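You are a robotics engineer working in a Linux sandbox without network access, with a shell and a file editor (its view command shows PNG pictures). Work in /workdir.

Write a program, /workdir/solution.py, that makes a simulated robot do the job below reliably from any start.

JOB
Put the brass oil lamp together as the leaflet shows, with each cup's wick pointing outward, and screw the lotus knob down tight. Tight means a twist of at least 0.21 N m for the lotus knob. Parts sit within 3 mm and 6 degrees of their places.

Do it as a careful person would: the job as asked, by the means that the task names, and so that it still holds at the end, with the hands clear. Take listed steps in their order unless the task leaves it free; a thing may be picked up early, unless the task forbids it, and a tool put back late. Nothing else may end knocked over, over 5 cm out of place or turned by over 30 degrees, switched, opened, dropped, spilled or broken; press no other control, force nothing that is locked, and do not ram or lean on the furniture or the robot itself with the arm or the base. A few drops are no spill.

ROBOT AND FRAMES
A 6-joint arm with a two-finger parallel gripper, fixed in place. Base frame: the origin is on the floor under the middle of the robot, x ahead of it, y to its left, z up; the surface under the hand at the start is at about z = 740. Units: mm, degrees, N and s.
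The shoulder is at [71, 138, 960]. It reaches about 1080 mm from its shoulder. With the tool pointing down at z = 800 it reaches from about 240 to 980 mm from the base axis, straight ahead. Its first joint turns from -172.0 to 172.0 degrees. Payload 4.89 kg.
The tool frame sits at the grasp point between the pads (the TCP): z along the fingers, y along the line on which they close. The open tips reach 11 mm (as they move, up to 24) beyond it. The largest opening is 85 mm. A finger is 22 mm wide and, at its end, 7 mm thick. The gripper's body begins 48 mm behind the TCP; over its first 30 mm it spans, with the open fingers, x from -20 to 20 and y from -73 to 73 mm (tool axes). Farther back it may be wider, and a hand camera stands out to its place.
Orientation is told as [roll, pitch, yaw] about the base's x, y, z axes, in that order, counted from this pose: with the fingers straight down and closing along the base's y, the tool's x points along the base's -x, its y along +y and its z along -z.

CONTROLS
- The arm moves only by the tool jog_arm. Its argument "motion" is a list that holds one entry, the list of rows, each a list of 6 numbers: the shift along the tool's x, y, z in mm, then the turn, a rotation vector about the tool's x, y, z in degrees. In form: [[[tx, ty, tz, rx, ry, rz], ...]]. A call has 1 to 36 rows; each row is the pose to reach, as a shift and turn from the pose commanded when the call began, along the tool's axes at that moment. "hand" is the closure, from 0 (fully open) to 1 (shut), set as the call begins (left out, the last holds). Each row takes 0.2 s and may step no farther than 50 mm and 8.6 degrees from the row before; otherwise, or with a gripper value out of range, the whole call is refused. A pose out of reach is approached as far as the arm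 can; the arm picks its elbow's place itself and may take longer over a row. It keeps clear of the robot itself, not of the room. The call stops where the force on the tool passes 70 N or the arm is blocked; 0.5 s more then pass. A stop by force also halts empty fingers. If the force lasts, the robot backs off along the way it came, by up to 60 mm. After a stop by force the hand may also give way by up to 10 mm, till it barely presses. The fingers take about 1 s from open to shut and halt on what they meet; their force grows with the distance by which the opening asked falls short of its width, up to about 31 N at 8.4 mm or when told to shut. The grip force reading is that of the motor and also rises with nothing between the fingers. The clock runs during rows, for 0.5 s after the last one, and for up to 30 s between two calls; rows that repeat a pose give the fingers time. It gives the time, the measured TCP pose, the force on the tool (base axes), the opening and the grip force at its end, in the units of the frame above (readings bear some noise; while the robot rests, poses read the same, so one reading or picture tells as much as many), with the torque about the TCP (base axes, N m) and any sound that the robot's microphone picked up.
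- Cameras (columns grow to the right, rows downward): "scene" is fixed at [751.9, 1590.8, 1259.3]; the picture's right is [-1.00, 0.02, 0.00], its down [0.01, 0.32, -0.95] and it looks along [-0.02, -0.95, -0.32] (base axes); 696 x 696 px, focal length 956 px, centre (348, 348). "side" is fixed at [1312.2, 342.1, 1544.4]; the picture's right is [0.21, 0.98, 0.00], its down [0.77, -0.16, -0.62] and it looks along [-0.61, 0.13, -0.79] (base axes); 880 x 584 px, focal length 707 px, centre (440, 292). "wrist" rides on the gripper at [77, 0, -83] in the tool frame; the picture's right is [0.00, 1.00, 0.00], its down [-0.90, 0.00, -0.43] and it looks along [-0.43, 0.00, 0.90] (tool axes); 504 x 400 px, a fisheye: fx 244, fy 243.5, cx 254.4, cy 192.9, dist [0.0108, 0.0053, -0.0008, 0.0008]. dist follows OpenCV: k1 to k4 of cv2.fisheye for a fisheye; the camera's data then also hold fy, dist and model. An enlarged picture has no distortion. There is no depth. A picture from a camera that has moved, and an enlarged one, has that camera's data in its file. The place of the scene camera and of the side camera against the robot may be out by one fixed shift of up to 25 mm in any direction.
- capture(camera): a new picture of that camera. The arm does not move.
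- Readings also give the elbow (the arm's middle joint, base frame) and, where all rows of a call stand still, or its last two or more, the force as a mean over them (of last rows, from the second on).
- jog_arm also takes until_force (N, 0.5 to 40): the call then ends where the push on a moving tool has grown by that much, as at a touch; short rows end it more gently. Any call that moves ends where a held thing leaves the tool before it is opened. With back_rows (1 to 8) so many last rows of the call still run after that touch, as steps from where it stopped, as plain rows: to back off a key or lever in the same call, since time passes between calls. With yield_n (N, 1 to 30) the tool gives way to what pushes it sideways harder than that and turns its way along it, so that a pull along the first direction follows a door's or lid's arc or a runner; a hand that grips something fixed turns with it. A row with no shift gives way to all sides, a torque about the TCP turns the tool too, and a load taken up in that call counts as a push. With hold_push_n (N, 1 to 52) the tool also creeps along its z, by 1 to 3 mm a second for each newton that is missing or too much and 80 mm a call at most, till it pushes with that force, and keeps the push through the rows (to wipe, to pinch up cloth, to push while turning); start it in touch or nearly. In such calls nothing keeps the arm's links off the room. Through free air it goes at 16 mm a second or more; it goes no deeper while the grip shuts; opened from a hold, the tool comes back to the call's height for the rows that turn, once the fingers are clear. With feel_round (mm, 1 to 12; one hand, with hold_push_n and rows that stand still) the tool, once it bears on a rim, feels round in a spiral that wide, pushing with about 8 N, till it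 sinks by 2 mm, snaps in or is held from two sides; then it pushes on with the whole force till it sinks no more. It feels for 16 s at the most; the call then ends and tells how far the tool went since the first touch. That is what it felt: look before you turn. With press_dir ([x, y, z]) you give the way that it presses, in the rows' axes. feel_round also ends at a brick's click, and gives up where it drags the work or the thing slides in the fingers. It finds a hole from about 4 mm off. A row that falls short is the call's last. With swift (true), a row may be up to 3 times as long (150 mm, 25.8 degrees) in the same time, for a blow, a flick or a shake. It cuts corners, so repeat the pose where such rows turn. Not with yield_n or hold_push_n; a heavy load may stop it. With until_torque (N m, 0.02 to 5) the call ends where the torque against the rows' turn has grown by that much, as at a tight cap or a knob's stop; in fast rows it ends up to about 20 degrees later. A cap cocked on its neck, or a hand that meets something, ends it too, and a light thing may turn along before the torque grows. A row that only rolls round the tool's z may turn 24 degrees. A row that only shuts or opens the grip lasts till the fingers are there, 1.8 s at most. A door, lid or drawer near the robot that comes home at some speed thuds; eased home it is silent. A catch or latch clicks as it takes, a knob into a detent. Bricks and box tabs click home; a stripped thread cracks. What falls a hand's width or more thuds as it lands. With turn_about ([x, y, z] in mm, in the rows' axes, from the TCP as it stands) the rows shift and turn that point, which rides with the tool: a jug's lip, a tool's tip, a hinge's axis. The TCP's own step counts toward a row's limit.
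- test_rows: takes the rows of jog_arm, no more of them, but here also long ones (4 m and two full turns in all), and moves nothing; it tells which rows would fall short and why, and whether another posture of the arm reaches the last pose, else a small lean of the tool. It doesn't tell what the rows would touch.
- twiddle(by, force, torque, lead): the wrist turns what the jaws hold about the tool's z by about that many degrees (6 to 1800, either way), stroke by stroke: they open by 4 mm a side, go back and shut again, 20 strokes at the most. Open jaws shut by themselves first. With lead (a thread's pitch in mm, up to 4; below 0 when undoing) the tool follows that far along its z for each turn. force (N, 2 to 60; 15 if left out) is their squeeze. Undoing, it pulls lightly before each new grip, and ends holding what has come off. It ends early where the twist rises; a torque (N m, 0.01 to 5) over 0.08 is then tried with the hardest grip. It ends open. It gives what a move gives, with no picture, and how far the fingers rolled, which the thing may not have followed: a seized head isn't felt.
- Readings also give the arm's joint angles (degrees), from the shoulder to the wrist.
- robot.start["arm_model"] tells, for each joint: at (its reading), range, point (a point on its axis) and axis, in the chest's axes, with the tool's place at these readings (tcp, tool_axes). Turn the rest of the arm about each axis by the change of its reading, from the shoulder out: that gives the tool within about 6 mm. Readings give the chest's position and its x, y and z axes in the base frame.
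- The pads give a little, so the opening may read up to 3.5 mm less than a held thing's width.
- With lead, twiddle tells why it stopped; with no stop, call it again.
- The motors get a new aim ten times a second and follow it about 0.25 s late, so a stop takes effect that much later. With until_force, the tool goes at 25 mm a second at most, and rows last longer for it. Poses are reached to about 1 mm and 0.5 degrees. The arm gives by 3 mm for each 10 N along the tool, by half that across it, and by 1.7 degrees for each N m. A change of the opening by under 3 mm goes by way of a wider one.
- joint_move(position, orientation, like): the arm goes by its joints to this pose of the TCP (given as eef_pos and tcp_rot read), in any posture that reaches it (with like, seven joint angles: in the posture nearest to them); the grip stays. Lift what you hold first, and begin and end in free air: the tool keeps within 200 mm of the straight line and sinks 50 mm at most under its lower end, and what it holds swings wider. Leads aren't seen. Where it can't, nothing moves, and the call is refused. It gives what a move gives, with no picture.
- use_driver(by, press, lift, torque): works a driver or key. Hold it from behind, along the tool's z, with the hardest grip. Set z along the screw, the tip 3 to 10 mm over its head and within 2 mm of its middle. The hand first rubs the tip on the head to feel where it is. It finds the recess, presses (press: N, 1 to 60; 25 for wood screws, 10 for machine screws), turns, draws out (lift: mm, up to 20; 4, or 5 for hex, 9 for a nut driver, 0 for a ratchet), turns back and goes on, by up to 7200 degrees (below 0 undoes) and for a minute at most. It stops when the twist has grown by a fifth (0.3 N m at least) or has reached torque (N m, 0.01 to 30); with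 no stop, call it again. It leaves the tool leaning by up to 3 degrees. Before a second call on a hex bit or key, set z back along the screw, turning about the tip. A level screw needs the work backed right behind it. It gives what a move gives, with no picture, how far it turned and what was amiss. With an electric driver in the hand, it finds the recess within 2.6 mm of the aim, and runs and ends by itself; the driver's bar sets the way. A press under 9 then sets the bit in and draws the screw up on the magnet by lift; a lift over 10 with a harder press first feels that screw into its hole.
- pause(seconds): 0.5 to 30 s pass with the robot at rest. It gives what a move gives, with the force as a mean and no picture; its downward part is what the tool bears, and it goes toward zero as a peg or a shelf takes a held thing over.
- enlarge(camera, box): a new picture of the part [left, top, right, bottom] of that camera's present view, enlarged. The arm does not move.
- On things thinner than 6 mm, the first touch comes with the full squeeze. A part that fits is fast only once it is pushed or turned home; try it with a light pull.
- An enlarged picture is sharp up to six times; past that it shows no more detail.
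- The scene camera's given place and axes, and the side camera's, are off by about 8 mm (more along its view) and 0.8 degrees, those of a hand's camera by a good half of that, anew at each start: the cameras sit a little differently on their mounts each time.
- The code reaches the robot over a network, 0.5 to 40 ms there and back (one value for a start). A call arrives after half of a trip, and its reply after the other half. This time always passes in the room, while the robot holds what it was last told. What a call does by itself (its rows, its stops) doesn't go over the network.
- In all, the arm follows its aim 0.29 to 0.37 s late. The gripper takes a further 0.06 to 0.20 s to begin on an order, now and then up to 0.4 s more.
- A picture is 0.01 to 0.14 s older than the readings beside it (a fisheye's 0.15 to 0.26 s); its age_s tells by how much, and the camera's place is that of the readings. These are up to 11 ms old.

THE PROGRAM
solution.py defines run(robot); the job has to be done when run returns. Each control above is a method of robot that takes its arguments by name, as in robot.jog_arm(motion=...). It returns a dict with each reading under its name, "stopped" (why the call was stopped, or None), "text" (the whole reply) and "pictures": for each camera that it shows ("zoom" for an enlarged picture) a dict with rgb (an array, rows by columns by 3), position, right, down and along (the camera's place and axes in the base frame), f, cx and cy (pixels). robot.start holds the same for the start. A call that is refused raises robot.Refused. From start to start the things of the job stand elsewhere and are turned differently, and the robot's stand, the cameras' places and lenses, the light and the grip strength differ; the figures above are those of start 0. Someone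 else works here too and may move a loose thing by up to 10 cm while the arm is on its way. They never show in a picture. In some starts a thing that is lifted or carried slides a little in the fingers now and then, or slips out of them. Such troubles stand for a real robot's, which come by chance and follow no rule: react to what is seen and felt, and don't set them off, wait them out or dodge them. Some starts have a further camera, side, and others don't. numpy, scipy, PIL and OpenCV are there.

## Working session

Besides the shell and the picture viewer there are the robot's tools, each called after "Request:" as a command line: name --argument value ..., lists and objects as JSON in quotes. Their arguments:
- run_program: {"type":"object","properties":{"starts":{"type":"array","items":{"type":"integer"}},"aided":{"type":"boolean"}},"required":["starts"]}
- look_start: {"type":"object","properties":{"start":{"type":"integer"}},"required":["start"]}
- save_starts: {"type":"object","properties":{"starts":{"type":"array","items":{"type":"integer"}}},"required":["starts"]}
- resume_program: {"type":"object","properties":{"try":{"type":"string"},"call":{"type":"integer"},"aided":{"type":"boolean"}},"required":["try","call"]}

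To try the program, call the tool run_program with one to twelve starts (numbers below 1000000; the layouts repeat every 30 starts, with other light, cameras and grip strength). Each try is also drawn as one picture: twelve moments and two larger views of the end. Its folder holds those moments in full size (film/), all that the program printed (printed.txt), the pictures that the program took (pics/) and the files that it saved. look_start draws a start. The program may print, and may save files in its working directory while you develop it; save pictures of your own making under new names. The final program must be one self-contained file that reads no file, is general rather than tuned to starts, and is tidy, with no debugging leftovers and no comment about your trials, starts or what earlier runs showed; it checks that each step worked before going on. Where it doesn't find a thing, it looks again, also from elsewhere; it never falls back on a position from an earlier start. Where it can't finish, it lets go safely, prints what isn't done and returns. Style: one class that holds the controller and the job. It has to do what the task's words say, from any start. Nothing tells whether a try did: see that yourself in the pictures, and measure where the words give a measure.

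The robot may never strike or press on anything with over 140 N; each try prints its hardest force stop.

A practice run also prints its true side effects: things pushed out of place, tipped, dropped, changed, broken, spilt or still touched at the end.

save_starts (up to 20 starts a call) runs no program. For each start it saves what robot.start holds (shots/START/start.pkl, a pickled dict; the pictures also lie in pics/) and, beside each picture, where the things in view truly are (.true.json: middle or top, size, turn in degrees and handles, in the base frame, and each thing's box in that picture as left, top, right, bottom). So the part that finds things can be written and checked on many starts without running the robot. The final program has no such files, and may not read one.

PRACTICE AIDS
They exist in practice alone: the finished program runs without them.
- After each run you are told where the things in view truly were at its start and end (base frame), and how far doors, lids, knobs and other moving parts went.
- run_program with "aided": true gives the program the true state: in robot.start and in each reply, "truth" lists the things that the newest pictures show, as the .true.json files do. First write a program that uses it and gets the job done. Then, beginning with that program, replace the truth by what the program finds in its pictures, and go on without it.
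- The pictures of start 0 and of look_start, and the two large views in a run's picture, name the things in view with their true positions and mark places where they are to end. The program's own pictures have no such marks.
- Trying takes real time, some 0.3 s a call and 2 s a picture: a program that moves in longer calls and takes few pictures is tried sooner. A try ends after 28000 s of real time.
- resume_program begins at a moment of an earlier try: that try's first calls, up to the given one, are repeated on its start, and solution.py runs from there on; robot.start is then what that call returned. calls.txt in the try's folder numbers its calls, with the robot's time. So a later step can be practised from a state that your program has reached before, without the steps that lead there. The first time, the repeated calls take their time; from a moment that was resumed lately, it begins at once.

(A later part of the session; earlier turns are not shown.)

```bash
cd /workdir; sed -n 401,824p job.py
```

```text
            above.append(self.look())
        if not self.track_foot(above):
            self.move_lamp(np.eye(3), self.spot_foot(above, self.foot, 130, 5))
            if not self.track_foot(above, (12, 6, 3, 1.5)):
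                raise Trouble('the lamp foot was not found')
        if self.emptied:
            self.check_rod()
            self.check_pegs()
        for view in above:
            blank_out(view, np.r_[thinned(points_of(self.lamp()), 6), self.sheets])
        places = self.brass_spots(above)
        for i in (8, 7, 2, 1, 0, 3, 5, 9, 6, 4):
            fresh = []
            for place in places:
                if shows(above[i], place) and sum(shows(view, place) for view in zooms) < 3 \
                        and not any(shows(view, place) for view in fresh) and span(place - above[i].eye) < 430:
                    if not fresh:
                        self.travel(*stations[i])
                    fresh.append(self.look(circle(80, 10) + place, self.lamp()))
            zooms += fresh
        before, self.loose = self.loose, self.name_parts(places, zooms)
        self.set_clutter()
        self.examine_changes(before)

    def brass_spots(self, views):
        """The places on the table round the lamp where something of brass stands."""
        grid = self.table_grid(self.foot, 550, 3)
        brass = cv2.morphologyEx(brassiness(views, grid + 10 * UP), cv2.MORPH_CLOSE, np.ones((5, 5)))
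        solid = cv2.GaussianBlur(brass, (0, 0), 1) > .7
        depth = cv2.GaussianBlur(distance_transform_edt(solid) * 3, (0, 0), 1.2)
        peaks = (depth == maximum_filter(depth, 9)) & (depth > 4) & (span(grid - self.foot) > 70)
        return list(grid[peaks][np.argsort(-depth[peaks])])

    def name_parts(self, places, zooms):
        """Names the things that stand at these places so that they best make up what is still to be built in."""
        wanted, fits, things = Counter(self.wanted()), [], []
        for place in places:
            views = [view for view in zooms if shows(view, place)]
            for name in wanted if views else ():
                guess = place if name == CARRIER else best_shift(views, KIT[name].skin, place)[0]
                fits.append((name, *fit_part(views, name, np.eye(3), guess, reaches=(9, 4, 2, 1.5))))
        strangers = [(None, np.eye(3), place, 1) for place in places]
        for name, axes, place, match in sorted(fits, key=lambda found: -found[3]) + strangers:
            if match > .42 and (wanted[name] > 0 or not name) and cKDTree(points_of(things)).query(place + 5 * UP)[0] > 15:
                things.append(thing(name, axes, place))
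                wanted[name] -= 1
        return things

    def missing(self):
        return list(Counter(self.wanted()) - Counter(part.name for part in self.loose))

    def examine_changes(self, before):
        """Looks closely at the things that have moved, and at the others as long as a part is missing."""
        def known(each):
            return any(old.name == each.name and upright(old) and span(old.place - each.place) < (4 if old.name else 15)
                       for old in before)

        for each in sorted(self.loose, key=lambda each: (known(each), span(each.place - self.foot))):
            settled = each.name and (known(each) or not before)
            if not settled and any(each is other for other in self.loose):
                name, each.name = each.name, None
                if not (self.missing() and self.examine(each)):
                    each.name = name

    def examine(self, stranger):
        """Looks closely whether a thing is one of the missing parts, standing or fallen; True if it is."""
        views = self.inspect(stranger.place, self.lamp() + [part for part in self.loose if part.name])
        name, axes, place, match = max(((name, *fit_tumbled(views, name, stranger.place)) for name in self.missing()),
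                                       key=lambda found: found[3])
        if match < .38:
            return False
        part = thing(name, axes, place)
        if upright(part):
            part.axes = turn(bearing(axes[:, 0]) * UP)
        body = cKDTree(points_of([part]))
        self.loose = [each for each in without(self.loose, stranger)
                      if each.name or body.query(each.place + 5 * UP)[0] > 15] + [part]
        return True

    # ------------------------------------------------------------ choosing a grip

    def grip_room(self, obstacles, kind, place, grip, lift, spread=14):
        """For each of the yaws, the room round the robot while it comes down by lift to grip a part at a place."""
        offsets, axes = grip_pose(kind, YAWS, *grip)
        room, balls = np.full(len(YAWS), 1.), hand(min(kind.width + spread, 85))
        for height in np.linspace(0, lift, 3 + int(lift / 45)):
            if (fair := room > -2).any():
                room[fair] = np.minimum(room[fair], self.room(obstacles, place + offsets[fair] + height * UP,
                                                              axes[fair], balls))
        return room

    def plan(self, parts, seat=None, grips=GRIPS, gone=None, finished=False):
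        """The roomiest way to take one of these standing parts and, if a seat is given, to set it there."""
        kind, best, seat_room = KIT[parts[0].name], Record(score=-np.inf), -9
        takes = [self.obstacles(part, gone, finished=finished) for part in parts]
        puts = self.obstacles(parts[0], seat=seat)
        turned = YAWS - YAWS[:, None]
        effort = (np.abs(wrap(YAWS + 90 - bearing(self.pose()[1][:, 1])))[:, None] + np.abs(wrap(turned))) / 30000
        for grip in grips:
            cost = abs(grip[0]) / 200 + .35 * grip[1]
            if best.score > .9 - cost:
                break
            put = self.grip_room(puts, kind, seat.place, grip, seat.depth + 25, 9) if seat else np.ones(len(YAWS))
            seat_room = max(seat_room, put.max())
            for part, obstacles in zip(parts, takes):
                lift = 35 if part.place[2] > self.foot[2] + 100 else kind.height - kind.floor + 45
                take, yaw = self.grip_room(obstacles, kind, part.place, grip, lift), bearing(part.axes[:, 0])
                askew = (90 - np.abs(np.abs(wrap(YAWS - yaw)) - 90)) * (part.name == CUP)
                room = np.minimum(np.where(askew < 37, take, -9)[:, None], put)
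                if seat and seat.yaw is not None:
                    room[np.abs(wrap((yaw + turned - seat.yaw) * seat.folds)) > 3 * seat.folds] = -9
                score = room - effort - cost - askew[:, None] / 400
                i, j = np.unravel_index(score.argmax(), score.shape)
                if score[i, j] > best.score:
                    end = yaw + turned[i, j]
                    if seat and seat.yaw is not None:
                        end -= wrap((end - seat.yaw) * seat.folds) / seat.folds
                    offset, axes = grip_pose(kind, YAWS[i], *grip)
                    best = Record(score=score[i, j], room=room[i, j], part=part, offset=offset, axes=axes, lift=lift,
                                  width=kind.width, opening=min(kind.width + 14, 85), end=turn(end * UP))
        best.seat_room = seat_room
        return best

    def plan_righting(self, part):
        """The best way to pinch a fallen part and to stand it up, or to lay it where and how that can be done."""
        kind, axis, obstacles = KIT[part.name], part.axes[:, 2], self.obstacles(part)
        tilt, best = np.degrees(np.arccos(np.clip(axis[2], -1, 1))), Record(score=-np.inf, room=-9)
        ways = [bearing(axis)] if tilt < 170 else bearing(part.axes[:, 0]) + YAWS[::30 if part.name == CUP else 5]
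        for way, side in product(ways, (1, -1)):
            axes = tool_axes(way + 90 - 90 * side, LEANS)
            tips = kind.belly * axis + 7 * axes[:, :, 2]
            tips[:, 2] = np.maximum(tips[:, 2], self.foot[2] + 1.5 - part.place[2] + 11 * np.abs(axes[:, 2, 0]))
            offsets = tips - finger_tip(kind.girth) * axes[:, :, 2]
            across = 2 * np.abs((kind.skin @ part.axes.T - kind.belly * axis) @ axes[0, :, 1]).max()
            opening = min((kind.girth if part.name == CARRIER else across) + 14, 85)
            room = np.min([self.room(obstacles, part.place + offsets + height * UP, axes, hand(width))
                           for height, width in ((0, kind.girth), (0, opening), (25, opening), (60, opening))], 0)
            righted = side * (LEANS - LEANS[:, None])
            left = np.abs(tilt - righted)
            steady = (left < .8 * kind.steady) | (np.abs(left[..., None] - kind.rests).min(2) < 15)
            score = np.where(steady & (room[:, None] > .1), room[:, None].clip(None, 1) - left / 100, -np.inf) \
                - (np.abs(LEANS) + np.abs(LEANS[:, None])) / 1000
            i, j = np.unravel_index(score.argmax(), score.shape)
            if score[i, j] > best.score:
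                best = Record(score=score[i, j], room=room[i], part=part, offset=offsets[i], axes=axes[i], lift=60,
                              width=kind.girth, opening=opening, end=turn(righted[i, j] * heading(way - 90)) @ part.axes)
        return best

    def knob_grips(self):
        """The least leaning grip with which the hand reaches the knob on the rod all through a stroke."""
        seat, ahead = self.rod_seat(KNOB), np.abs(wrap(YAWS - bearing(self.foot - SHOULDER))) < 50
        obstacles = self.obstacles(*(part for part in self.built if part.name == KNOB), seat=seat)
        return [max(((tilt, False) for tilt in (0, 12, 20, 28, 36, 48)), key=lambda grip: min(
            self.grip_room(obstacles, KIT[KNOB], seat.place, grip, 40)[ahead].min(), .8))]

    # ------------------------------------------------------------ handling parts

    def approach(self, way):
        self.travel(way.part.place + way.offset + way.lift * UP, way.axes, way.opening)
        self.level = self.pose()[0][2]

    def grip(self, way):
        """Comes down from above a part and shuts the fingers on it."""
        if not self.sink(way.part.place + way.offset, way.axes, gentle=3):
            raise Trouble(f'the fingers met something on the way to the {way.part.name}')
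        self.fingers(0)
        if not way.width - 5 < self.state['gripper_width'] < max(way.opening - 9, way.width + 4):
            raise Trouble(f'the fingers did not close on the {way.part.name}')

    def take(self, way):
        """Looks once more where a loose part is, grips it and lifts it."""
        part = way.part
        self.approach(way)
        view = self.look(points_of([part]), without(self.loose + self.lamp(), part))
        axes, place, match = fit_part([view], part.name, part.axes, part.place)
        if match < .25:
            self.doubt(f'the {part.name} is not where it was')
        else:
            part.place = place
            if upright(part) and way.axes[2, 2] < -.96 and np.linalg.norm(rotvec(axes @ part.axes.T)) < 10:
                part.axes = axes
        self.grip(way)
        tcp, tool = self.pose()
        self.held = thing(part.name, tool.T @ part.axes, (part.place - tcp) @ tool * [1, 0, 1])
        self.held.width = min(way.width, self.state['gripper_width'])
        self.loose = without(self.loose, part)
        self.emptied.append(part.place)
        self.withdraw()

    def check_grip(self):
        """Looks how far the held part has slid down in the fingers."""
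        held, shape = self.held, KIT[self.held.name].shape
        view = self.look(points_of([self.carried()]), past_hand=False)
        view.eye, view.axes, down = self.mount.at, self.mount.axes, -view.tool[2]
        lever = held.place - [0, 0, finger_tip(held.width) - 6]
        ways = np.array([[*down, 0, 0, 0], [*np.radians(np.cross([0, 1, 0], lever)), 0, 1, 0]])
        _, place, match = max((fit([view], shape, held.axes, held.place + slid * down, ways, (4, 2, 1.5))
                               for slid in (0, 4, 8)), key=lambda found: found[2])
        if match > max(.35, fit([view], shape, held.axes, held.place, ways[:0], (1.5,))[2] + .1):
            held.place = held.place + down * ((place - held.place) @ down)

    def holding(self, place, axes):
        """The tool's pose that holds the part at a place and with these axes."""
        tool = axes @ self.held.axes.T
        return place - tool @ self.held.place, tool

    def enter(self, seat, axes):
        """Brings the held part's hole onto the tip of the rod or peg, trying round about where it bears on the rim."""
        tip, name = seat.place + seat.depth * UP, self.held.name
        for attempt, aside in enumerate(np.r_[np.zeros((2, 3)), circle(1.6, 0, 6), circle(3.2, 0, 10)]):
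            if attempt:
                self.rise(12)
            if attempt % 6 == 1:
                self.check_grip()
            for gap in (9, 6, 3.5):
                self.sink(*self.holding(tip + aside + gap * UP, axes), gentle=0)
                if span(self.carried().place - tip - aside) < .9:
                    break
            self.sink(*self.holding(tip + aside - 6 * UP, axes), gentle=15)
            if self.carried().place[2] < tip[2] - (1.3 if name == KNOB else 3):
                return
        raise Trouble(f'the {name} does not slip on')

    def put(self, seat, axes):
        """Lowers the held part onto the rod, a peg or the table, and lets go; the knob gets its first turns."""
        name = self.held.name
        self.travel(*self.holding(seat.place + (max(seat.depth, 10) + 25) * UP, axes))
        self.level = self.pose()[0][2]
        if seat.depth:
            _, place, match = self.fit_lamp([self.look(points_of(self.lamp()), self.loose)])
            if match < .2 or span(place - self.foot) > 3:
                self.doubt('the lamp is no longer where it was')
            self.enter(seat, axes)
        if seat.depth and name == KNOB:
            self.held = None
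            self.screw(720)
        else:
            if self.carried().place[2] > seat.place[2] + 12:
                self.sink(*self.holding(seat.place + 8 * UP, axes), force=12, gentle=0)
            if not self.sink(*self.holding(seat.place + (.5 if name == CUP else -.5) * UP, axes)) and name == CUP:
                self.rise(2)
            self.release()
        self.withdraw()

    def set_down(self, axes):
        """Sets the held part, leaning as these axes do, on a clear place of the table where it is easily taken again."""
        part, obstacles = thing(self.held.name, axes, np.zeros(3)), self.obstacles(finished=True)
        known = np.array([self.foot, *(each.place for each in self.loose), *self.emptied])
        places = (known + np.array([.25, .5, .75, 1])[:, None, None, None] * (known[:, None] - known)).reshape(-1, 3)
        places = thinned(places * [1, 1, 0] + self.foot[2] * UP, 30)
        clear = obstacles.query(places + 10 * UP)[0] - span(points_of([part])).max()
        merit = np.minimum(clear, 50) / 40 - np.abs(span(places - SHOULDER) - 690) / 300 \
            - np.maximum(170 - span(places - self.foot), 0) / 120 - span(places - self.pose()[0]) / 500
        turns = turn(YAWS[:, None] * UP) @ axes
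        offsets, tools = self.holding(np.zeros(3), turns)
        balls = hand(self.held.width)
        lowest = min(points_of([part])[:, 2].min(), (offsets[0, 2] + balls[:, :3] @ tools[0, 2] - balls[:, 3]).min() - 1)
        lead = int(round(bearing(axes[:, 0 if upright(part) else 2]) / 6)) + 30
        balls, best = hand(min(self.held.width + 11, 85)), (-np.inf,)
        for i in np.argsort(-merit)[:16]:
            base = places[i] - lowest * UP
            room = np.min([self.room(obstacles, base + offsets + height * UP, tools, balls) for height in (0, 35)], 0)
            again = self.grip_room(obstacles, KIT[part.name], places[i], (42 * (axes[2, 2] < .8), False), 45).clip(0)
            score = 3 * room.clip(None, 1) + np.roll(again, -lead) + again.mean() + merit[i] - np.abs(wrap(YAWS)) / 2000
            best = max(best, (score.max(), i, score.argmax()))
        part.place, part.axes = places[best[1]] - lowest * UP, turns[best[2]]
        stood = upright(self.carried())
        self.put(Record(place=part.place, depth=0), part.axes)
        if stood:
            self.loose.append(part)
        else:
            self.loose.append(thing(None, np.eye(3), points_of([part]).mean(0) * [1, 1, 0] + self.foot[2] * UP))
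            self.examine(self.loose[-1])

    def screw(self, angle):
        """Turns the gripped knob by up to this angle and lets go of it; True if it got tight."""
        pose = self.pose()
        if pose[1][2, 2] < -.995:
            self.order(self.robot.twiddle, by=angle, force=30, torque=TORQUE, lead=PITCH)
            return 'torque asked for' in str(self.state['stopped'])
        start, at = wrap(bearing(self.foot - SHOULDER) + 135 - bearing(pose[1][:, 1])), 0
        for _ in range(angle // 90):
            self.orbit(pose, self.foot, at, start)
            self.fingers(0)
            tight, at = not self.orbit(pose, self.foot, start, start - 90, until_torque=TORQUE), start - 90
            self.release()
            if tight:
                return True
        return False

    # ------------------------------------------------------------ the steps

    def move_aside(self, way):
        self.take(way)
        self.set_down(way.part.axes if upright(way.part) else way.end)

    def stand_up_fallen(self):
        for _ in range(4):
            ways = [self.plan_righting(part) for part in self.loose if part.name and not upright(part)]
            if not any(way.room > 0 for way in ways):
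                return
            self.move_aside(max(ways, key=lambda way: way.score))

    def clear_surroundings(self):
        """Moves the parts that the lamp's arms and cups would keep the hand from."""
        for part in [part for part in self.loose if part.name not in (None, CARRIER) and upright(part)]:
            later = self.plan([part], finished=True).room
            if later < ROOMY and (way := self.plan([part])).room > max(later + .2, 0):
                self.move_aside(way)

    def make_room(self, parts, seat, grips, way):
        """Moves one of the parts, or a neighbour, to a better place if that gives more room; False if not."""
        movable = [part for part in self.loose if part.name and upright(part)]
        movable.sort(key=lambda each: min(span(each.place - part.place) for part in parts))
        for part in movable[:len(parts) + 4]:
            after = way.seat_room if part.name == parts[0].name else self.plan(parts, seat, grips, gone=part).room
            if after > way.room + .2 and (detour := self.plan([part])).room > max(way.room + .2, -.5):
                self.move_aside(detour)
                return True
        return False

    def add(self, name):
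        """Builds in one part and checks that it is there."""
        seat, grips = self.next_seat(name), self.knob_grips() if name == KNOB else GRIPS
        for detours in range(4):
            parts = [part for part in self.loose if part.name == name and upright(part)]
            if not parts:
                raise Trouble(f'the {name} was not found' if name in self.missing() else f'the {name} has fallen over')
            way = self.plan(parts, seat, grips)
            if way.room > ROOMY or detours == 3 or not self.make_room(parts, seat, grips, way):
                break
        if way.room < -.5:
            raise Trouble(f'there is no room to take the {name}')
        count = len(self.built)
        self.take(way)
        self.put(seat, way.end)
        if name != CUP:
            self.check_rod()
        if name in (CARRIER, CUP):
            self.check_pegs()
        if len(self.built) <= count:
            raise Trouble(f'the {name} is not on the lamp')

    def set_wicks(self, limits):
        """Measures where the wicks point and twists the cups that are off by more than the round's limit."""
        for limit in limits:
            self.check_pegs()
            if CUP in self.wanted():
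                raise Trouble('a cup has come off')
            errors = []
            for cup in self.cups():
                cup.axes, place, _ = fit_part([self.look(points_of([cup]))], CUP, cup.axes, cup.place)
                errors.append(wrap(bearing(place - self.foot) - bearing(cup.axes[:, 0])))
            if np.abs(errors).max() <= limit:
                return
            for cup, error in zip(self.cups(), errors):
                if abs(error) > limit and (way := self.plan([cup])).room > 0:
                    self.approach(way)
                    self.grip(way)
                    self.orbit(self.pose(), cup.place, 0, error)
                    self.release()
                    self.withdraw()
        raise Trouble('a wick does not point outward')

    def tighten(self):
        """Screws the knob tight and checks that it has come down on the bead."""
        knob, seat = next(part for part in self.built if part.name == KNOB), self.rod_seat(KNOB)
        knob.place = seat.place + 4 * UP
        way = self.plan([knob], grips=self.knob_grips())
        if way.room < -.5:
            raise Trouble('the lotus knob is out of reach')
        self.approach(way)
        self.grip(way)
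        twisted = any(self.screw(1080) for _ in range(3))
        self.withdraw()
        if not twisted:
            raise Trouble('the lotus knob does not get tight')
        _, place, match = fit(self.inspect(seat.place), KIT[KNOB].shape, np.eye(3), knob.place, ANY_WAY[:3], (8, 4, 2, 1.5))
        if match < .2:
            self.doubt('the lotus knob is hard to see')
        elif place[2] > seat.place[2] + 3:
            raise Trouble('the lotus knob is not down on the bead')
        self.tight = True

    def assemble(self):
        while wanted := self.wanted():
            self.stand_up_fallen()
            if wanted[0] == CARRIER:
                self.clear_surroundings()
            if wanted[0] == SHORT_STEM:
                self.set_wicks((2.5, 3, 3.5, 4.5, 5))
            self.add(wanted[0])
        if not self.tight:
            self.tighten()
        self.set_wicks((4, 4.5, 5, 5))

    def back_off(self):
        """Lifts the hand clear and puts down what it still holds."""
        self.order(self.robot.pause, seconds=2)
        if not self.held and self.state['grasp_force'] > 5 or self.state['gripper_width'] < 15:
            self.fingers(max(self.state['gripper_width'] + 11, 32))
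        self.withdraw()
        if self.held:
            self.set_down(self.carried().axes)

    def build(self):
        """Does the job; after any trouble it takes stock anew and goes on from what it finds."""
        repeats = 0
        while repeats < 4 and self.troubles.total() < 20:
            try:
                if self.troubles:
                    self.back_off()
                if not self.surveyed:
                    self.survey()
                self.take_stock(wider=max(repeats - 1, 0))
                self.assemble()
                return print('The lamp is built and its knob is tight.')
            except (Trouble, self.robot.Refused) as trouble:
                print(f'Trouble: {trouble}.')
                self.troubles[len(self.built), str(trouble)] += 1
                repeats = self.troubles[len(self.built), str(trouble)]
        with suppress(Trouble, self.robot.Refused):
            self.back_off()
        print('Not done:', ', '.join(self.wanted() + ['tightening the knob'] * (not self.tight)) or 'setting the wicks')
```

```bash
cd /workdir; cat dev.py dev_run.py; cat mk.sh ed.py; wc runs/024_start*/log.txt
```

```text
import pickle,time,os,traceback
class Tape:
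    """records every reply so that the run can be replayed offline"""
    def __init__(s,robot): s.r=robot; s.start=robot.start; s.Refused=robot.Refused; s.log=[]; s.truth={}; s.see(robot.start)
    def see(s,r):
        for t in r.get('truth') or []:
            old=[k for k in s.truth if k[0]==t['name'] and (t['name'] not in('oil cup','leaflet') or span(np.array(k[1])-t['centre'])<30)]
            for k in old: del s.truth[k]
            s.truth[t['name'],tuple(t['centre'])]=t
    def __getattr__(s,n):
        def call(**k):
            r=getattr(s.r,n)(**k); s.see(r); s.log.append((n,k,r)); return r
        return call
def R(x,n=1): return np.round(np.asarray(x,float),n).tolist()
def org(t): return np.array(t['centre'])-6*(t['name']==CARRIER)*heading(t['yaw']-90)-6.5*(t['name']==CUP)*heading(t['yaw'])
LINES=[]; SNAPS={}; CUR=[]
def log(*o):
    s=CUR[0]; LINES.append(' '.join(map(str,(f'[{s.n()} {s.state["clock"]:.0f}s]',*o))))
_fit,_fit_part,_fit_tumbled=fit,fit_part,fit_tumbled
import sys
def caller(): return sys._getframe(2).f_code.co_name
def fit(views,shape,axes,place,*a,**k):
    f=_fit(views,shape,axes,place,*a,**k); c=caller()
    if c in('track_foot','fit_lamp','tighten','check_grip','check_pegs'):
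        t=f'{c[-4:]}{R(f[1]-place)}' + (f'r{R(rotvec(f[0]@axes.T)[2])}' if c=='fit_lamp' else '')+f'm{f[2]:.2f}'
        if c=='check_pegs': t=f'c{f[2]:.2f}/{brassiness(views,f[1]+circle(15,24)).mean():.2f}'
        LINES[-1]+=' '+t.replace(', ',',')
    return f
def fit_part(views,name,axes,place,*a,**k):
    f=_fit_part(views,name,axes,place,*a,**k); c=caller(); s=CUR[0]
    if c=='take': log('seen',R(f[1]-place,2),R(f[2],2),'dyaw',R(rotvec(f[0]@axes.T)[2]))
    if c=='set_wicks':
        t=s.near(CUP,f[1]); LINES[-1]+=f" w{wrap(bearing(f[0][:,0])-bearing(f[1]-s.foot)):.1f}"+(f"(t{wrap(t['yaw']-bearing(f[1]-s.foot)):.1f})" if t else '')
    return f
def fit_tumbled(views,name,place):
    f=_fit_tumbled(views,name,place); t=CUR[0].near(name,f[1])
    log('tumbled',name,len(views),R(f[1]),'tilt',R(np.degrees(np.arccos(min(f[0][2,2],1))),0),'m',R(f[2],2),t and (t['centre'],t['tilt'])); return f
class Dev(LampBuilder):
    base=0
    def __init__(s,r): super().__init__(r); CUR[:]=[s]; log('start')
    def n(s): return s.base+len(s.robot.log)
    def snap(s): SNAPS[s.n()]=pickle.dumps({k:v for k,v in s.__dict__.items() if k not in('robot','base')})
    def near(s,name,p):
        ts=[t for t in s.robot.truth.values() if t['name']==name]
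        return min(ts,key=lambda t:np.linalg.norm(org(t)-p)) if ts else None
    def back_off(s): log('TROUBLE',list(s.troubles.items())[-3:],s.state['stopped']); s.snap(); super().back_off()
    def take_stock(s,wider):
        s.snap(); log('stock begins'); super().take_stock(wider); s.snap(); T=list(s.robot.truth.values()); o=[]
        for p in s.loose if T else ():
            t=min(T,key=lambda t:span(org(t)-p.place))
            if upright(p) and (p.name or t['name'] in KIT and t['tilt']<5) and (p.name!=t['name'] or span(org(t)-p.place)>2.5 or p.name==CUP and abs(wrap(bearing(p.axes[:,0])-t['yaw']))>5): o+=['WRONG',p.name,R(p.place),R(bearing(p.axes[:,0])),t['name'],t['centre'],t['yaw'],t['tilt']]
        log('stock',len(s.loose),'missing',s.missing(),*o)
        if o: print(*o)
    def take(s,way):
        s.snap(); log('take',way.part.name,R(way.part.place,0),'room',R(way.room,2),'tilt',R(-np.degrees(np.arcsin(way.axes[2,0]))*1,0),'yaw',R(bearing(way.axes[:,1])-90,0),'' if upright(way.part) else f'FALLEN {way.part.axes[2,2]:.2f}>{way.end[2,2]:.2f}')
        super().take(way)
    def grip(s,way):
        try: super().grip(way)
        finally: LINES[-1]+=f" grip {s.state['gripper_width']} {s.state['wrist_force']}"
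    def sink(s,place,axes,force=4,gentle=9):
        ok=super().sink(place,axes,force,gentle); c=caller2()
        if c in('enter','put') and (gentle or not ok or c=='put'): log(c,'miss',R(s.pose()[0]-place),s.state['wrist_force'],'' if ok else 'STOP')
        return ok
    def put(s,seat,axes):
        log('put',s.held.name,R(seat.place,0),seat.depth); super().put(seat,axes)
    def check_rod(s):
        log('rod'); n=len(s.built); super().check_rod()
        if len(s.built)>n:
            b=s.built[-1]; t=s.near(b.name,b.place); LINES[-1]+=f" ON {b.name} {t and (t['tilt'],t['foot_top_z'][0])}"
        s.snap()
    def check_pegs(s):
        log('pegs'); super().check_pegs(); s.snap()
    def screw(s,angle):
        r=super().screw(angle); log('screw',angle,r,s.state['eef_pos'][2],s.state.get('fingers rolled'),s.state['stopped']); return r
    def orbit(s,pose,centre,a,b,**k):
        r=super().orbit(pose,centre,a,b,**k)
        if k or a==0: log('orbit',R(a),R(b),r,R(wrap(bearing(s.pose()[1][:,1])-bearing(pose[1][:,1]))),s.state['wrist_force'],s.state['wrist_torque'])
        return r
def caller2(): return sys._getframe(2).f_code.co_name
def finish(s,robot):
    open('log.txt','w').write('\n'.join(LINES)+'\n'); print('built',len(s.built),'tight',s.tight,'calls',s.n())
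    pickle.dump(dict(start=robot.start,log=s.robot.log,truth=list(s.robot.truth.values()),snaps=SNAPS),open('tape.pkl','wb'))
def resumed(robot,run,n):
    s=Dev.__new__(Dev); s.__dict__.update(pickle.loads(pickle.load(open(f'/workdir/runs/{run}/tape.pkl','rb'))['snaps'][n]))
    s.robot=Tape(robot); s.base=n; CUR[:]=[s]
    if 'eef_pos' in robot.start: s.state=robot.start
    log('resumed'); return s
def run(robot):
    s=Dev(Tape(robot))
    try: s.build()
    except Exception: print(traceback.format_exc()[-700:])
    finally: finish(s,robot)
cat geo.py vis.py job.py dev.py dev_run.py > solution.py; python3 -c "import solution"
def edit(f,*pairs):
    s=open(f).read()
    for a,b in zip(pairs[::2],pairs[1::2]):
        assert s.count(a)==1,(f,s.count(a),a)
        s=s.replace(a,b)
    open(f,'w').write(s)
def between(f,a,b,new):
    s=open(f).read(); i=s.index(a); j=s.index(b,i) if b else len(s)
    open(f,'w').write(s[:i]+new+s[j:])
  122  1408  9278 runs/024_start1/log.txt
  126  1422  9237 runs/024_start17/log.txt
  120  1366  8993 runs/024_start2/log.txt
  368  4196 27508 total
```

```bash
cd /workdir; cat runs/024_start1/log.txt
```

```text
[0 0s] start
[69 117s] stock begins foot[-0.1,-0.0,0.0]m0.80
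[127 180s] stock 17 missing [] WRONG small bead [-338.3, 580.9, 739.8] 0.0 leaflet [-310.0, 406.0, 873.0] -180.0 0 WRONG None [150.4, 615.6, 739.8] 0.0 small bead [150.0, 613.0, 747.0] 165.0 0
[127 180s] take bell collar [443.0, 861.0, 740.0] room 1.0 tilt 36.0 yaw 78.0 
[129 202s] seen [0.33, 0.18, 0.0] 0.8 dyaw 0.0 grip 44.2 [0.0, 0.9, 0.0]
[132 209s] put bell collar [100.0, 806.0, 770.0] 200.0 lamp[0.1,-0.1,0.0]r0.0m0.93
[138 220s] enter miss [-1.0, 0.2, -1.7] [-0.1, 0.5, -2.1] 
[139 228s] put miss [-0.2, -0.2, 1.0] [0.1, 0.1, -1.3] 
[140 230s] put miss [-0.5, -0.1, 0.3] [-0.6, -0.6, 1.0] 
[142 234s] rod foot[0.0,-0.2,0.0]m0.91 ON bell collar (0, 770.0)
[144 237s] take long stem [361.0, 881.0, 740.0] room 1.0 tilt 36.0 yaw -222.0 
[146 242s] seen [-0.12, 0.14, 0.0] 0.76 dyaw 0.0 grip 25.0 [0.5, 0.6, -0.2]
[149 248s] put long stem [100.0, 805.0, 794.0] 176.0 lamp[0.3,0.5,0.0]r0.0m0.87
[156 258s] enter miss [0.3, -0.6, -0.2] [0.5, 0.2, -1.9] 
[157 266s] put miss [-0.3, -0.2, 0.8] [3.0, 1.8, -0.9] 
[158 268s] put miss [0.2, 0.5, 0.7] [-0.2, -0.1, 0.7] STOP
[160 272s] rod foot[0.4,0.5,0.0]m0.90 ON long stem (0, 794.0)
[162 274s] take wide ring [285.0, 837.0, 740.0] room 1.0 tilt -28.0 yaw -150.0 
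[164 279s] seen [0.07, -0.37, 0.0] 0.99 dyaw 0.0 grip 37.4 [0.3, 0.2, 0.3]
[167 286s] put wide ring [101.0, 806.0, 844.0] 126.0 lamp[-0.1,-0.5,0.0]r0.0m0.99
[173 295s] enter miss [-0.2, 0.6, -0.1] [-0.2, 0.1, -0.3] 
[174 300s] put miss [-0.4, 0.0, 0.2] [0.8, 0.3, -1.0] 
[175 302s] put miss [0.4, -0.7, 0.4] [0.4, -0.4, 0.4] 
[177 305s] rod foot[-0.2,0.1,0.0]m0.84 ON wide ring (0, 844.0)
[179 309s] take lotus knob [-6.0, 790.0, 740.0] room 1.0 tilt -0.0 yaw -210.0 
[183 317s] seen [-0.14, -0.14, 0.0] 0.38 dyaw 0.0 grip 28.6 [-0.6, 0.6, -0.4]
[186 324s] put lotus knob [-49.0, 699.0, 740.0] 0
[188 332s] put miss [-1.1, 0.7, -0.7] [-0.8, -0.2, -1.8] 
[189 334s] put miss [-0.1, -1.4, 0.7] [-0.3, 0.5, -2.8] 
[191 337s] take five-armed carrier [428.0, 617.0, 740.0] room 1.0 tilt 20.0 yaw -210.0 
[195 344s] seen [-1.2, 0.46, 0.0] 0.83 dyaw -0.2 grip 24.6 [-0.3, 1.0, 0.7]
[198 350s] put five-armed carrier [101.0, 806.0, 862.0] 108.0 lamp[-0.4,-0.2,0.0]r0.0m0.85
[204 362s] enter miss [0.2, 0.1, 0.4] [-0.3, 0.1, -2.6] 
[205 366s] put miss [-0.8, 0.5, -1.0] [-1.2, -0.3, -1.7] 
[206 368s] put miss [0.5, -0.4, 2.0] [-0.2, -0.1, -2.3] STOP
[208 372s] rod foot[-0.1,-0.6,0.0]m0.70 ON five-armed carrier (0, 862.0)
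[210 374s] pegs foot[0.1,-0.1,0.0]m0.83 c0.17/0.42 c0.04/0.25 c0.05/0.25 c0.05/0.25 c0.05/0.24 lamp[0.2,-0.0,0.0]r-0.4m0.82
[212 378s] take oil cup [32.0, 676.0, 740.0] room 1.0 tilt -0.0 yaw -60.0 
[217 391s] seen [-0.35, -0.33, 0.0] 0.72 dyaw 1.0 grip 36.2 [0.7, -0.4, -0.2]
[220 397s] TROUBLE [((4, 'the oil cup slipped out of the fingers'), 1)] None
[223 402s] stock begins foot[-0.2,0.1,0.0]m0.67
[244 439s] rod foot[0.0,0.1,0.0]m0.78
[246 442s] pegs foot[-0.1,0.2,0.0]m0.84 c0.16/0.42 c0.04/0.25 c0.05/0.25 c0.04/0.25 c0.06/0.25 lamp[0.2,-0.1,0.0]r-0.5m0.81
[288 510s] tumbled oil cup 4 [35.5, 710.1, 750.3] tilt 67.0 m 0.73 ([38.0, 725.0, 751.0], 67)
[288 510s] stock 13 missing [] WRONG small bead [-338.5, 580.6, 739.8] 0.0 leaflet [-310.0, 406.0, 873.0] -180.0 0 WRONG None [150.3, 615.8, 739.8] 0.0 small bead [150.0, 613.0, 747.0] 165.0 0
[288 510s] take oil cup [36.0, 710.0, 750.0] room 1.04 tilt -14.0 yaw -115.0 FALLEN 0.38>0.94
[293 528s] seen [0.1, 0.18, 0.0] 0.65 dyaw -0.8 grip 35.1 [0.8, -0.1, 0.3]
[296 534s] put oil cup [381.0, 690.0, 743.0] 0
[300 560s] TROUBLE [((4, 'the oil cup slipped out of the fingers'), 2)] stopped in row 11: the held thing left the tool; the commanded pose is now the measured one
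[302 564s] stock begins foot[0.2,-0.0,0.0]m0.62
[323 602s] rod foot[0.2,-0.1,0.0]m0.70
[326 610s] pegs foot[-0.1,-0.0,0.0]m0.83 c0.18/0.42 c0.04/0.25 c0.05/0.25 c0.04/0.25 c0.05/0.25 lamp[0.1,-0.0,0.0]r-0.6m0.81
[370 681s] tumbled small bead 4 [150.3, 613.9, 739.9] tilt 3.0 m 0.8 ([150.0, 613.0, 747.0], 0)
[381 709s] tumbled oil cup 4 [449.5, 667.0, 740.1] tilt 0.0 m 0.74 ([455.0, 663.0, 754.0], 0)
[381 709s] stock 14 missing []
[381 709s] take oil cup [-8.0, 556.0, 740.0] room 1.0 tilt -0.0 yaw 78.0 
[383 717s] seen [-0.34, 0.8, 0.0] 0.7 dyaw -1.0 grip 36.2 [-0.1, 0.3, 0.0]
[386 723s] put oil cup [71.0, 862.0, 866.0] 9.0 lamp[0.1,0.1,0.0]r0.0m0.69
[393 736s] enter miss [0.3, -0.3, -0.2] [0.0, 0.2, -0.6] 
[394 737s] put miss [0.6, -0.4, 0.6] [-0.7, 0.1, -0.8] 
[396 740s] pegs foot[-0.1,0.0,0.0]m0.83 c0.14/0.44 c0.04/0.25 c0.62/0.91 c0.04/0.25 c0.06/0.25 lamp[0.2,-0.0,0.0]r-0.4m0.73
[398 744s] take oil cup [449.0, 667.0, 740.0] room 1.0 tilt -0.0 yaw -36.0 
[401 755s] seen [0.73, -0.02, 0.0] 0.7 dyaw 0.0 grip 36.0 [-0.3, 0.5, 1.0]
[404 761s] put oil cup [145.0, 852.0, 866.0] 9.0 lamp[0.6,0.1,0.0]r0.0m0.62
[408 769s] enter miss [-0.5, 0.8, 0.5] [0.3, -0.2, -0.2] 
[409 770s] put miss [1.3, -0.5, 0.0] [-0.6, -0.1, 0.1] 
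[411 773s] pegs foot[-0.1,0.2,0.0]m0.83 c0.14/0.47 c0.69/0.94 c0.64/0.92 c0.05/0.21 c0.07/0.20 lamp[0.2,0.1,0.0]r0.6m0.65
[415 782s] take oil cup [169.0, 685.0, 740.0] room 1.0 tilt -0.0 yaw -258.0 
[417 788s] seen [0.13, 0.36, 0.0] 0.65 dyaw -0.0 grip 35.7 [0.2, 0.5, 0.1]
[420 794s] put oil cup [37.0, 795.0, 866.0] 9.0 lamp[0.9,0.1,0.0]r0.0m0.59
[426 805s] enter miss [0.0, 0.2, -0.3] [0.5, 0.1, -0.9] 
[427 807s] put miss [-0.1, 0.2, 1.2] [-0.7, -0.2, -0.7] 
[429 809s] pegs foot[0.0,-0.4,0.0]m0.84 c0.14/0.45 c0.69/0.94 c0.60/0.90 c0.70/0.97 c0.06/0.23 lamp[-0.0,0.3,0.0]r1.9m0.57
[432 817s] take oil cup [-63.0, 821.0, 740.0] room 1.0 tilt -0.0 yaw -264.0 
[434 823s] seen [-0.17, -0.04, 0.0] 0.6 dyaw -0.0 grip 35.9 [-0.6, 0.7, 0.6]
[437 830s] put oil cup [158.0, 777.0, 866.0] 9.0 lamp[-0.4,0.4,0.0]r0.0m0.58
[443 845s] enter miss [0.8, -0.1, -0.2] [0.0, -0.4, -0.8] 
[444 846s] put miss [0.5, -0.6, -0.2] [0.6, -1.0, 0.3] 
[446 848s] pegs foot[0.2,0.3,0.0]m0.84 c0.74/0.94 c0.73/0.94 c0.70/0.93 c0.70/0.98 c0.06/0.22 lamp[0.3,-0.5,0.0]r2.1m0.67
[450 854s] take oil cup [246.0, 909.0, 740.0] room 1.0 tilt 12.0 yaw -252.0 
[454 863s] seen [-0.04, 0.01, 0.0] 0.74 dyaw 1.0 grip 34.7 [0.0, 0.6, -0.2]
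[457 869s] put oil cup [91.0, 742.0, 866.0] 9.0 lamp[0.7,-0.8,0.0]r0.0m0.61
[464 888s] enter miss [-0.3, -0.7, -0.0] [-0.1, -0.1, -1.0] 
[465 890s] put miss [0.2, -0.5, 0.3] [-0.9, -1.3, -0.5] 
[467 892s] pegs foot[-0.3,-0.3,0.0]m0.83 c0.73/0.94 c0.73/0.94 c0.70/0.93 c0.71/0.99 c0.74/0.95 lamp[0.3,-0.4,0.0]r2.4m0.68
[472 906s] pegs foot[-0.1,0.4,0.0]m0.84 c0.73/0.94 c0.73/0.94 c0.70/0.94 c0.72/0.97 c0.74/0.95 lamp[0.3,-0.4,0.0]r2.6m0.68 w-0.0(t0.7) w1.8(t1.5) w-1.0(t-0.3) w-1.5(t-0.8) w0.2(t0.5)
[479 907s] take short stem [199.0, 762.0, 740.0] room 1.0 tilt 28.0 yaw -168.0 
[483 917s] seen [0.09, -0.17, 0.0] 0.86 dyaw 0.0 grip 23.5 [-0.3, 0.0, 1.1]
[486 923s] put short stem [100.0, 806.0, 884.0] 86.0 lamp[0.3,-0.7,0.0]r0.0m0.59
[494 938s] enter miss [-0.5, 0.4, 0.1] [1.2, -1.0, -1.6] 
[495 942s] put miss [-0.6, -0.7, -1.5] [1.1, 2.9, 0.1] 
[496 944s] put miss [0.7, -0.2, 0.8] [-0.6, 0.3, -0.7] 
[498 947s] rod foot[0.0,-0.5,0.0]m0.63 ON short stem (0, 884.0)
[500 950s] take top bowl [261.0, 650.0, 740.0] room 1.0 tilt -0.0 yaw -210.0 
[502 953s] seen [-0.05, -0.06, 0.0] 0.94 dyaw 0.0 grip 20.8 [-0.6, -0.7, -0.2]
[505 959s] put top bowl [100.0, 805.0, 920.0] 50.0 lamp[0.4,0.2,0.0]r0.0m0.72
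[513 973s] enter miss [-0.5, 0.5, -0.2] [-0.5, 1.6, -1.9] 
[514 975s] put miss [-0.3, 0.4, 0.8] [0.2, 0.7, -1.7] 
[515 977s] put miss [0.1, -0.4, 0.2] [-0.9, -1.0, 1.4] 
[517 979s] rod foot[0.0,0.1,0.0]m0.57 ON top bowl (0, 920.0)
[519 981s] take small bead [150.0, 614.0, 740.0] room 1.0 tilt -0.0 yaw -216.0 
[521 984s] seen [-0.12, -0.52, 0.0] 0.82 dyaw 0.0 grip 23.1 [-0.4, -0.2, 0.2]
[524 991s] put small bead [100.0, 805.0, 946.0] 24.0 lamp[-0.0,0.1,0.0]r0.0m0.62
[530 1000s] enter miss [0.0, -0.5, -0.1] [1.4, 1.1, -0.1] 
[531 1001s] put miss [0.1, -0.3, -0.3] [0.1, 0.0, -1.2] 
[532 1003s] put miss [0.3, 0.8, 0.5] [-0.3, -0.3, 0.1] 
[534 1006s] rod foot[0.4,-0.2,0.0]m0.56 ON small bead (0, 946.0)
[536 1007s] take lotus knob [-49.0, 698.0, 740.0] room 1.0 tilt -0.0 yaw -216.0 
[538 1011s] seen [0.13, -0.23, 0.0] 0.39 dyaw 0.0 grip 28.8 [-0.1, 0.2, 0.5]
[541 1018s] put lotus knob [101.0, 805.0, 960.0] 10.0 lamp[-0.3,0.4,0.0]r0.0m0.63
[547 1028s] enter miss [0.1, -0.1, 3.3] [-2.4, 1.9, -2.0] STOP
[548 1072s] screw 720 False 1005.0 720.0 None
[549 1073s] rod foot[-0.5,0.4,0.0]m0.56 ON lotus knob (0, 965.0) grip 29.0 [1.5, 4.1, 0.1]
[556 1153s] screw 1080 False 1000.7 1080.0 None
[557 1192s] screw 1080 True 999.6 345.0 the twist at the wrist rose to the torque asked for hten[0.1,0.0,-4.1]m0.43
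[567 1212s] pegs foot[0.0,0.0,0.0]m0.00
[570 1220s] TROUBLE [((4, 'the oil cup slipped out of the fingers'), 2), ((13, 'the lamp is no longer where it was'), 1)] None
[571 1223s] stock begins foot[0.2,-0.1,0.0]m0.49
[591 1251s] rod foot[0.1,-0.1,0.0]m0.51
[593 1255s] pegs foot[6.9,-4.9,0.0]m0.11 c0.68/0.94 c0.68/0.94 c0.61/0.93 c0.62/0.98 c0.66/0.97 lamp[0.4,-0.3,0.0]r0.5m0.69
[606 1274s] stock 5 missing []
[606 1274s] pegs foot[3.6,-5.3,0.0]m0.14 c0.69/0.94 c0.67/0.94 c0.58/0.93 c0.63/0.98 c0.68/0.97 lamp[0.5,-0.5,0.0]r0.5m0.69 w-0.2(t0.6) w1.8(t1.6) w-0.7(t0.1) w-1.6(t-0.7) w-0.0(t0.3)
```

```bash
cd /workdir; grep -v -E "put miss|enter miss" runs/024_start17/log.txt | cut -c1-230 | tail -62
```

```text
[248 443s] take oil cup [462.0, 442.0, 740.0] room 1.0 tilt -0.0 yaw 24.0 
[250 450s] seen [0.74, 0.68, 0.0] 0.72 dyaw 1.0 grip 35.4 [0.2, 0.0, 0.1]
[253 456s] put oil cup [715.0, 548.0, 866.0] 9.0 lamp[0.3,-0.5,0.0]r0.0m0.61
[260 467s] pegs foot[0.1,-0.2,0.0]m0.83 c0.76/1.00 c0.70/0.99 c0.70/0.94 c0.11/0.23 c0.73/0.94 lamp[-0.7,-0.2,0.0]r2.8m0.69
[263 475s] take oil cup [603.0, 735.0, 740.0] room 1.0 tilt 12.0 yaw -6.0 
[266 484s] seen [0.35, -0.21, 0.0] 0.69 dyaw 0.0 grip 35.5 [0.2, -0.1, -0.3]
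[269 490s] put oil cup [728.0, 474.0, 866.0] 9.0 lamp[-0.7,-0.6,0.0]r0.0m0.60
[278 509s] pegs foot[0.0,0.1,0.0]m0.84 c0.76/1.00 c0.71/0.98 c0.72/0.94 c0.75/0.93 c0.72/0.94 lamp[-0.7,-0.4,0.0]r2.4m0.68
[283 522s] pegs foot[0.2,-0.4,0.0]m0.84 c0.76/1.00 c0.70/0.97 c0.71/0.94 c0.73/0.92 c0.73/0.94 lamp[-0.9,-0.2,0.0]r2.5m0.67 w1.0(t0.2) w-2.4(t-2.7) w-0.3(t-0.1) w-0.6(t-0.3) w0.8(t1.0)
[290 523s] take short stem [962.0, 392.0, 740.0] room 1.0 tilt 28.0 yaw 48.0 
[294 533s] seen [-0.19, 0.13, 0.0] 0.83 dyaw 0.0 grip 23.7 [0.0, 1.5, 0.3]
[297 539s] put short stem [773.0, 520.0, 884.0] 86.0 lamp[-0.4,0.8,0.0]r0.0m0.69
[307 557s] rod foot[-0.5,1.1,0.0]m0.56 ON short stem (0, 884.0)
[309 560s] take top bowl [655.0, 301.0, 740.0] room 1.0 tilt 6.0 yaw 66.0 
[311 563s] seen [-0.36, -0.29, 0.0] 0.98 dyaw 0.0 grip 19.8 [1.1, 0.4, -0.9]
[314 569s] put top bowl [772.0, 521.0, 920.0] 50.0 lamp[-0.1,-0.8,0.0]r0.0m0.68
[324 586s] rod foot[0.2,-0.6,0.0]m0.55 ON top bowl (0, 920.0)
[326 588s] take small bead [629.0, 571.0, 740.0] room 1.0 tilt 6.0 yaw 60.0 
[330 594s] seen [0.1, 0.16, 0.0] 0.75 dyaw 0.0 grip 24.5 [-1.3, 0.2, 0.4]
[333 600s] put small bead [772.0, 520.0, 946.0] 24.0 lamp[-0.2,0.4,0.0]r0.0m0.70
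[344 616s] rod foot[0.2,-0.0,0.0]m0.55 ON small bead (0, 946.0)
[346 619s] take lotus knob [605.0, 643.0, 740.0] room 1.0 tilt 12.0 yaw -264.0 
[348 622s] seen [0.87, 0.11, 0.0] 0.46 dyaw 0.0 grip 28.9 [-0.1, 0.3, 0.7]
[351 630s] put lotus knob [773.0, 520.0, 960.0] 10.0 lamp[-0.5,0.3,0.0]r0.0m0.65
[360 642s] orbit 0.0 -15.0 True -15.1 [-0.2, -0.4, -3.3] [-0.02, 0.0, 0.02]
[362 647s] orbit -15.0 -105.0 True -105.0 [2.5, 3.9, -2.1] [0.01, -0.01, 0.02]
[366 659s] orbit -15.0 -105.0 True -105.0 [-2.4, -0.4, 0.3] [0.03, 0.06, 0.01]
[370 671s] orbit -15.0 -105.0 True -105.1 [3.5, 4.4, 1.4] [-0.03, 0.08, 0.02]
[374 683s] orbit -15.0 -105.0 True -104.6 [4.7, 1.9, -0.3] [0.0, -0.01, 0.02]
[378 696s] orbit -15.0 -105.0 True -104.8 [3.5, 0.8, 4.8] [-0.1, -0.1, 0.03]
[382 708s] orbit -15.0 -105.0 True -104.9 [-0.6, -3.9, -3.8] [0.06, -0.03, 0.02]
[386 720s] orbit -15.0 -105.0 True -104.9 [0.0, 0.2, 2.7] [0.0, 0.05, 0.06]
[390 732s] orbit -15.0 -105.0 True -104.9 [1.0, 4.1, 2.9] [0.02, 0.05, 0.0]
[391 734s] screw 720 False 1007.6 None None
[392 735s] rod foot[-0.5,-0.0,0.0]m0.56 ON lotus knob (0, 965.0) grip 28.5 [-1.4, -0.7, 0.8]
[398 748s] orbit 0.0 -15.2 True -15.2 [-0.5, -0.9, -3.4] [-0.04, -0.06, 0.0]
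[400 753s] orbit -15.2 -105.2 True -105.4 [1.5, -2.7, -4.2] [-0.02, -0.03, 0.04]
[404 766s] orbit -15.2 -105.2 True -105.4 [5.1, 2.4, 2.5] [0.0, -0.11, 0.03]
[408 779s] orbit -15.2 -105.2 True -105.0 [-1.9, -0.4, -2.3] [0.04, 0.0, -0.02]
[412 792s] orbit -15.2 -105.2 True -104.9 [1.9, 3.1, 1.4] [-0.02, -0.06, 0.02]
[416 804s] orbit -15.2 -105.2 True -104.7 [6.9, 4.7, 0.9] [-0.08, -0.09, 0.06]
[420 817s] orbit -15.2 -105.2 True -104.9 [-0.6, -0.5, -0.6] [-0.02, -0.01, 0.06]
[424 829s] orbit -15.2 -105.2 True -105.2 [4.9, 3.3, -0.2] [-0.04, -0.06, 0.03]
[428 841s] orbit -15.2 -105.2 True -105.4 [-0.1, 0.3, 2.0] [0.03, 0.02, 0.03]
[432 853s] orbit -15.2 -105.2 True -105.2 [-2.1, -1.4, -2.6] [-0.01, 0.01, -0.03]
[436 865s] orbit -15.2 -105.2 True -104.9 [0.7, 3.0, 0.7] [0.01, 0.03, 0.02]
[440 876s] orbit -15.2 -105.2 True -105.0 [0.5, 0.8, 0.7] [-0.01, 0.01, 0.02]
[444 888s] orbit -15.2 -105.2 True -105.2 [-0.6, -1.1, 0.9] [-0.01, -0.04, 0.02]
[445 890s] screw 1080 False 1004.2 None None
[446 894s] orbit 0.0 90.0 True 89.9 [-0.2, 1.1, 0.0] [0.01, -0.02, 0.02]
[448 900s] orbit 90.0 0.0 True 0.0 [4.0, 2.0, 0.2] [-0.04, -0.02, 0.04]
[452 912s] orbit 90.0 0.0 True -0.1 [3.9, -0.8, 2.0] [-0.06, -0.07, 0.04]
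[456 925s] orbit 90.0 0.0 True -0.4 [2.1, 0.0, 0.2] [0.0, -0.04, -0.01]
[460 938s] orbit 90.0 0.0 False 11.8 [-0.3, -0.4, -0.5] [0.02, 0.02, -0.21]
[461 940s] screw 1080 True 1003.7 None None hten[0.1,-0.3,-4.1]m0.37
[474 960s] pegs foot[0.6,8.3,0.0]m0.11
[477 968s] TROUBLE [((13, 'the lamp is no longer where it was'), 1)] None
[478 970s] stock begins foot[0.2,-0.2,0.0]m0.52
[498 998s] rod foot[0.3,-0.2,0.0]m0.66
[500 1002s] pegs foot[6.7,1.5,0.0]m0.12 c0.70/1.00 c0.63/0.98 c0.61/0.94 c0.64/0.93 c0.69/0.94 lamp[-0.8,-0.2,0.0]r-1.5m0.65
[510 1020s] stock 2 missing []
[510 1020s] pegs foot[4.5,-3.3,0.0]m0.16 c0.70/1.00 c0.60/1.00 c0.59/0.94 c0.68/0.92 c0.71/0.94 lamp[-0.8,-0.5,0.0]r1.2m0.65 w1.4(t0.7) w-2.4(t-2.5) w-0.8(t-1.4) w-0.8(t-0.4) w1.0(t1.4)
```

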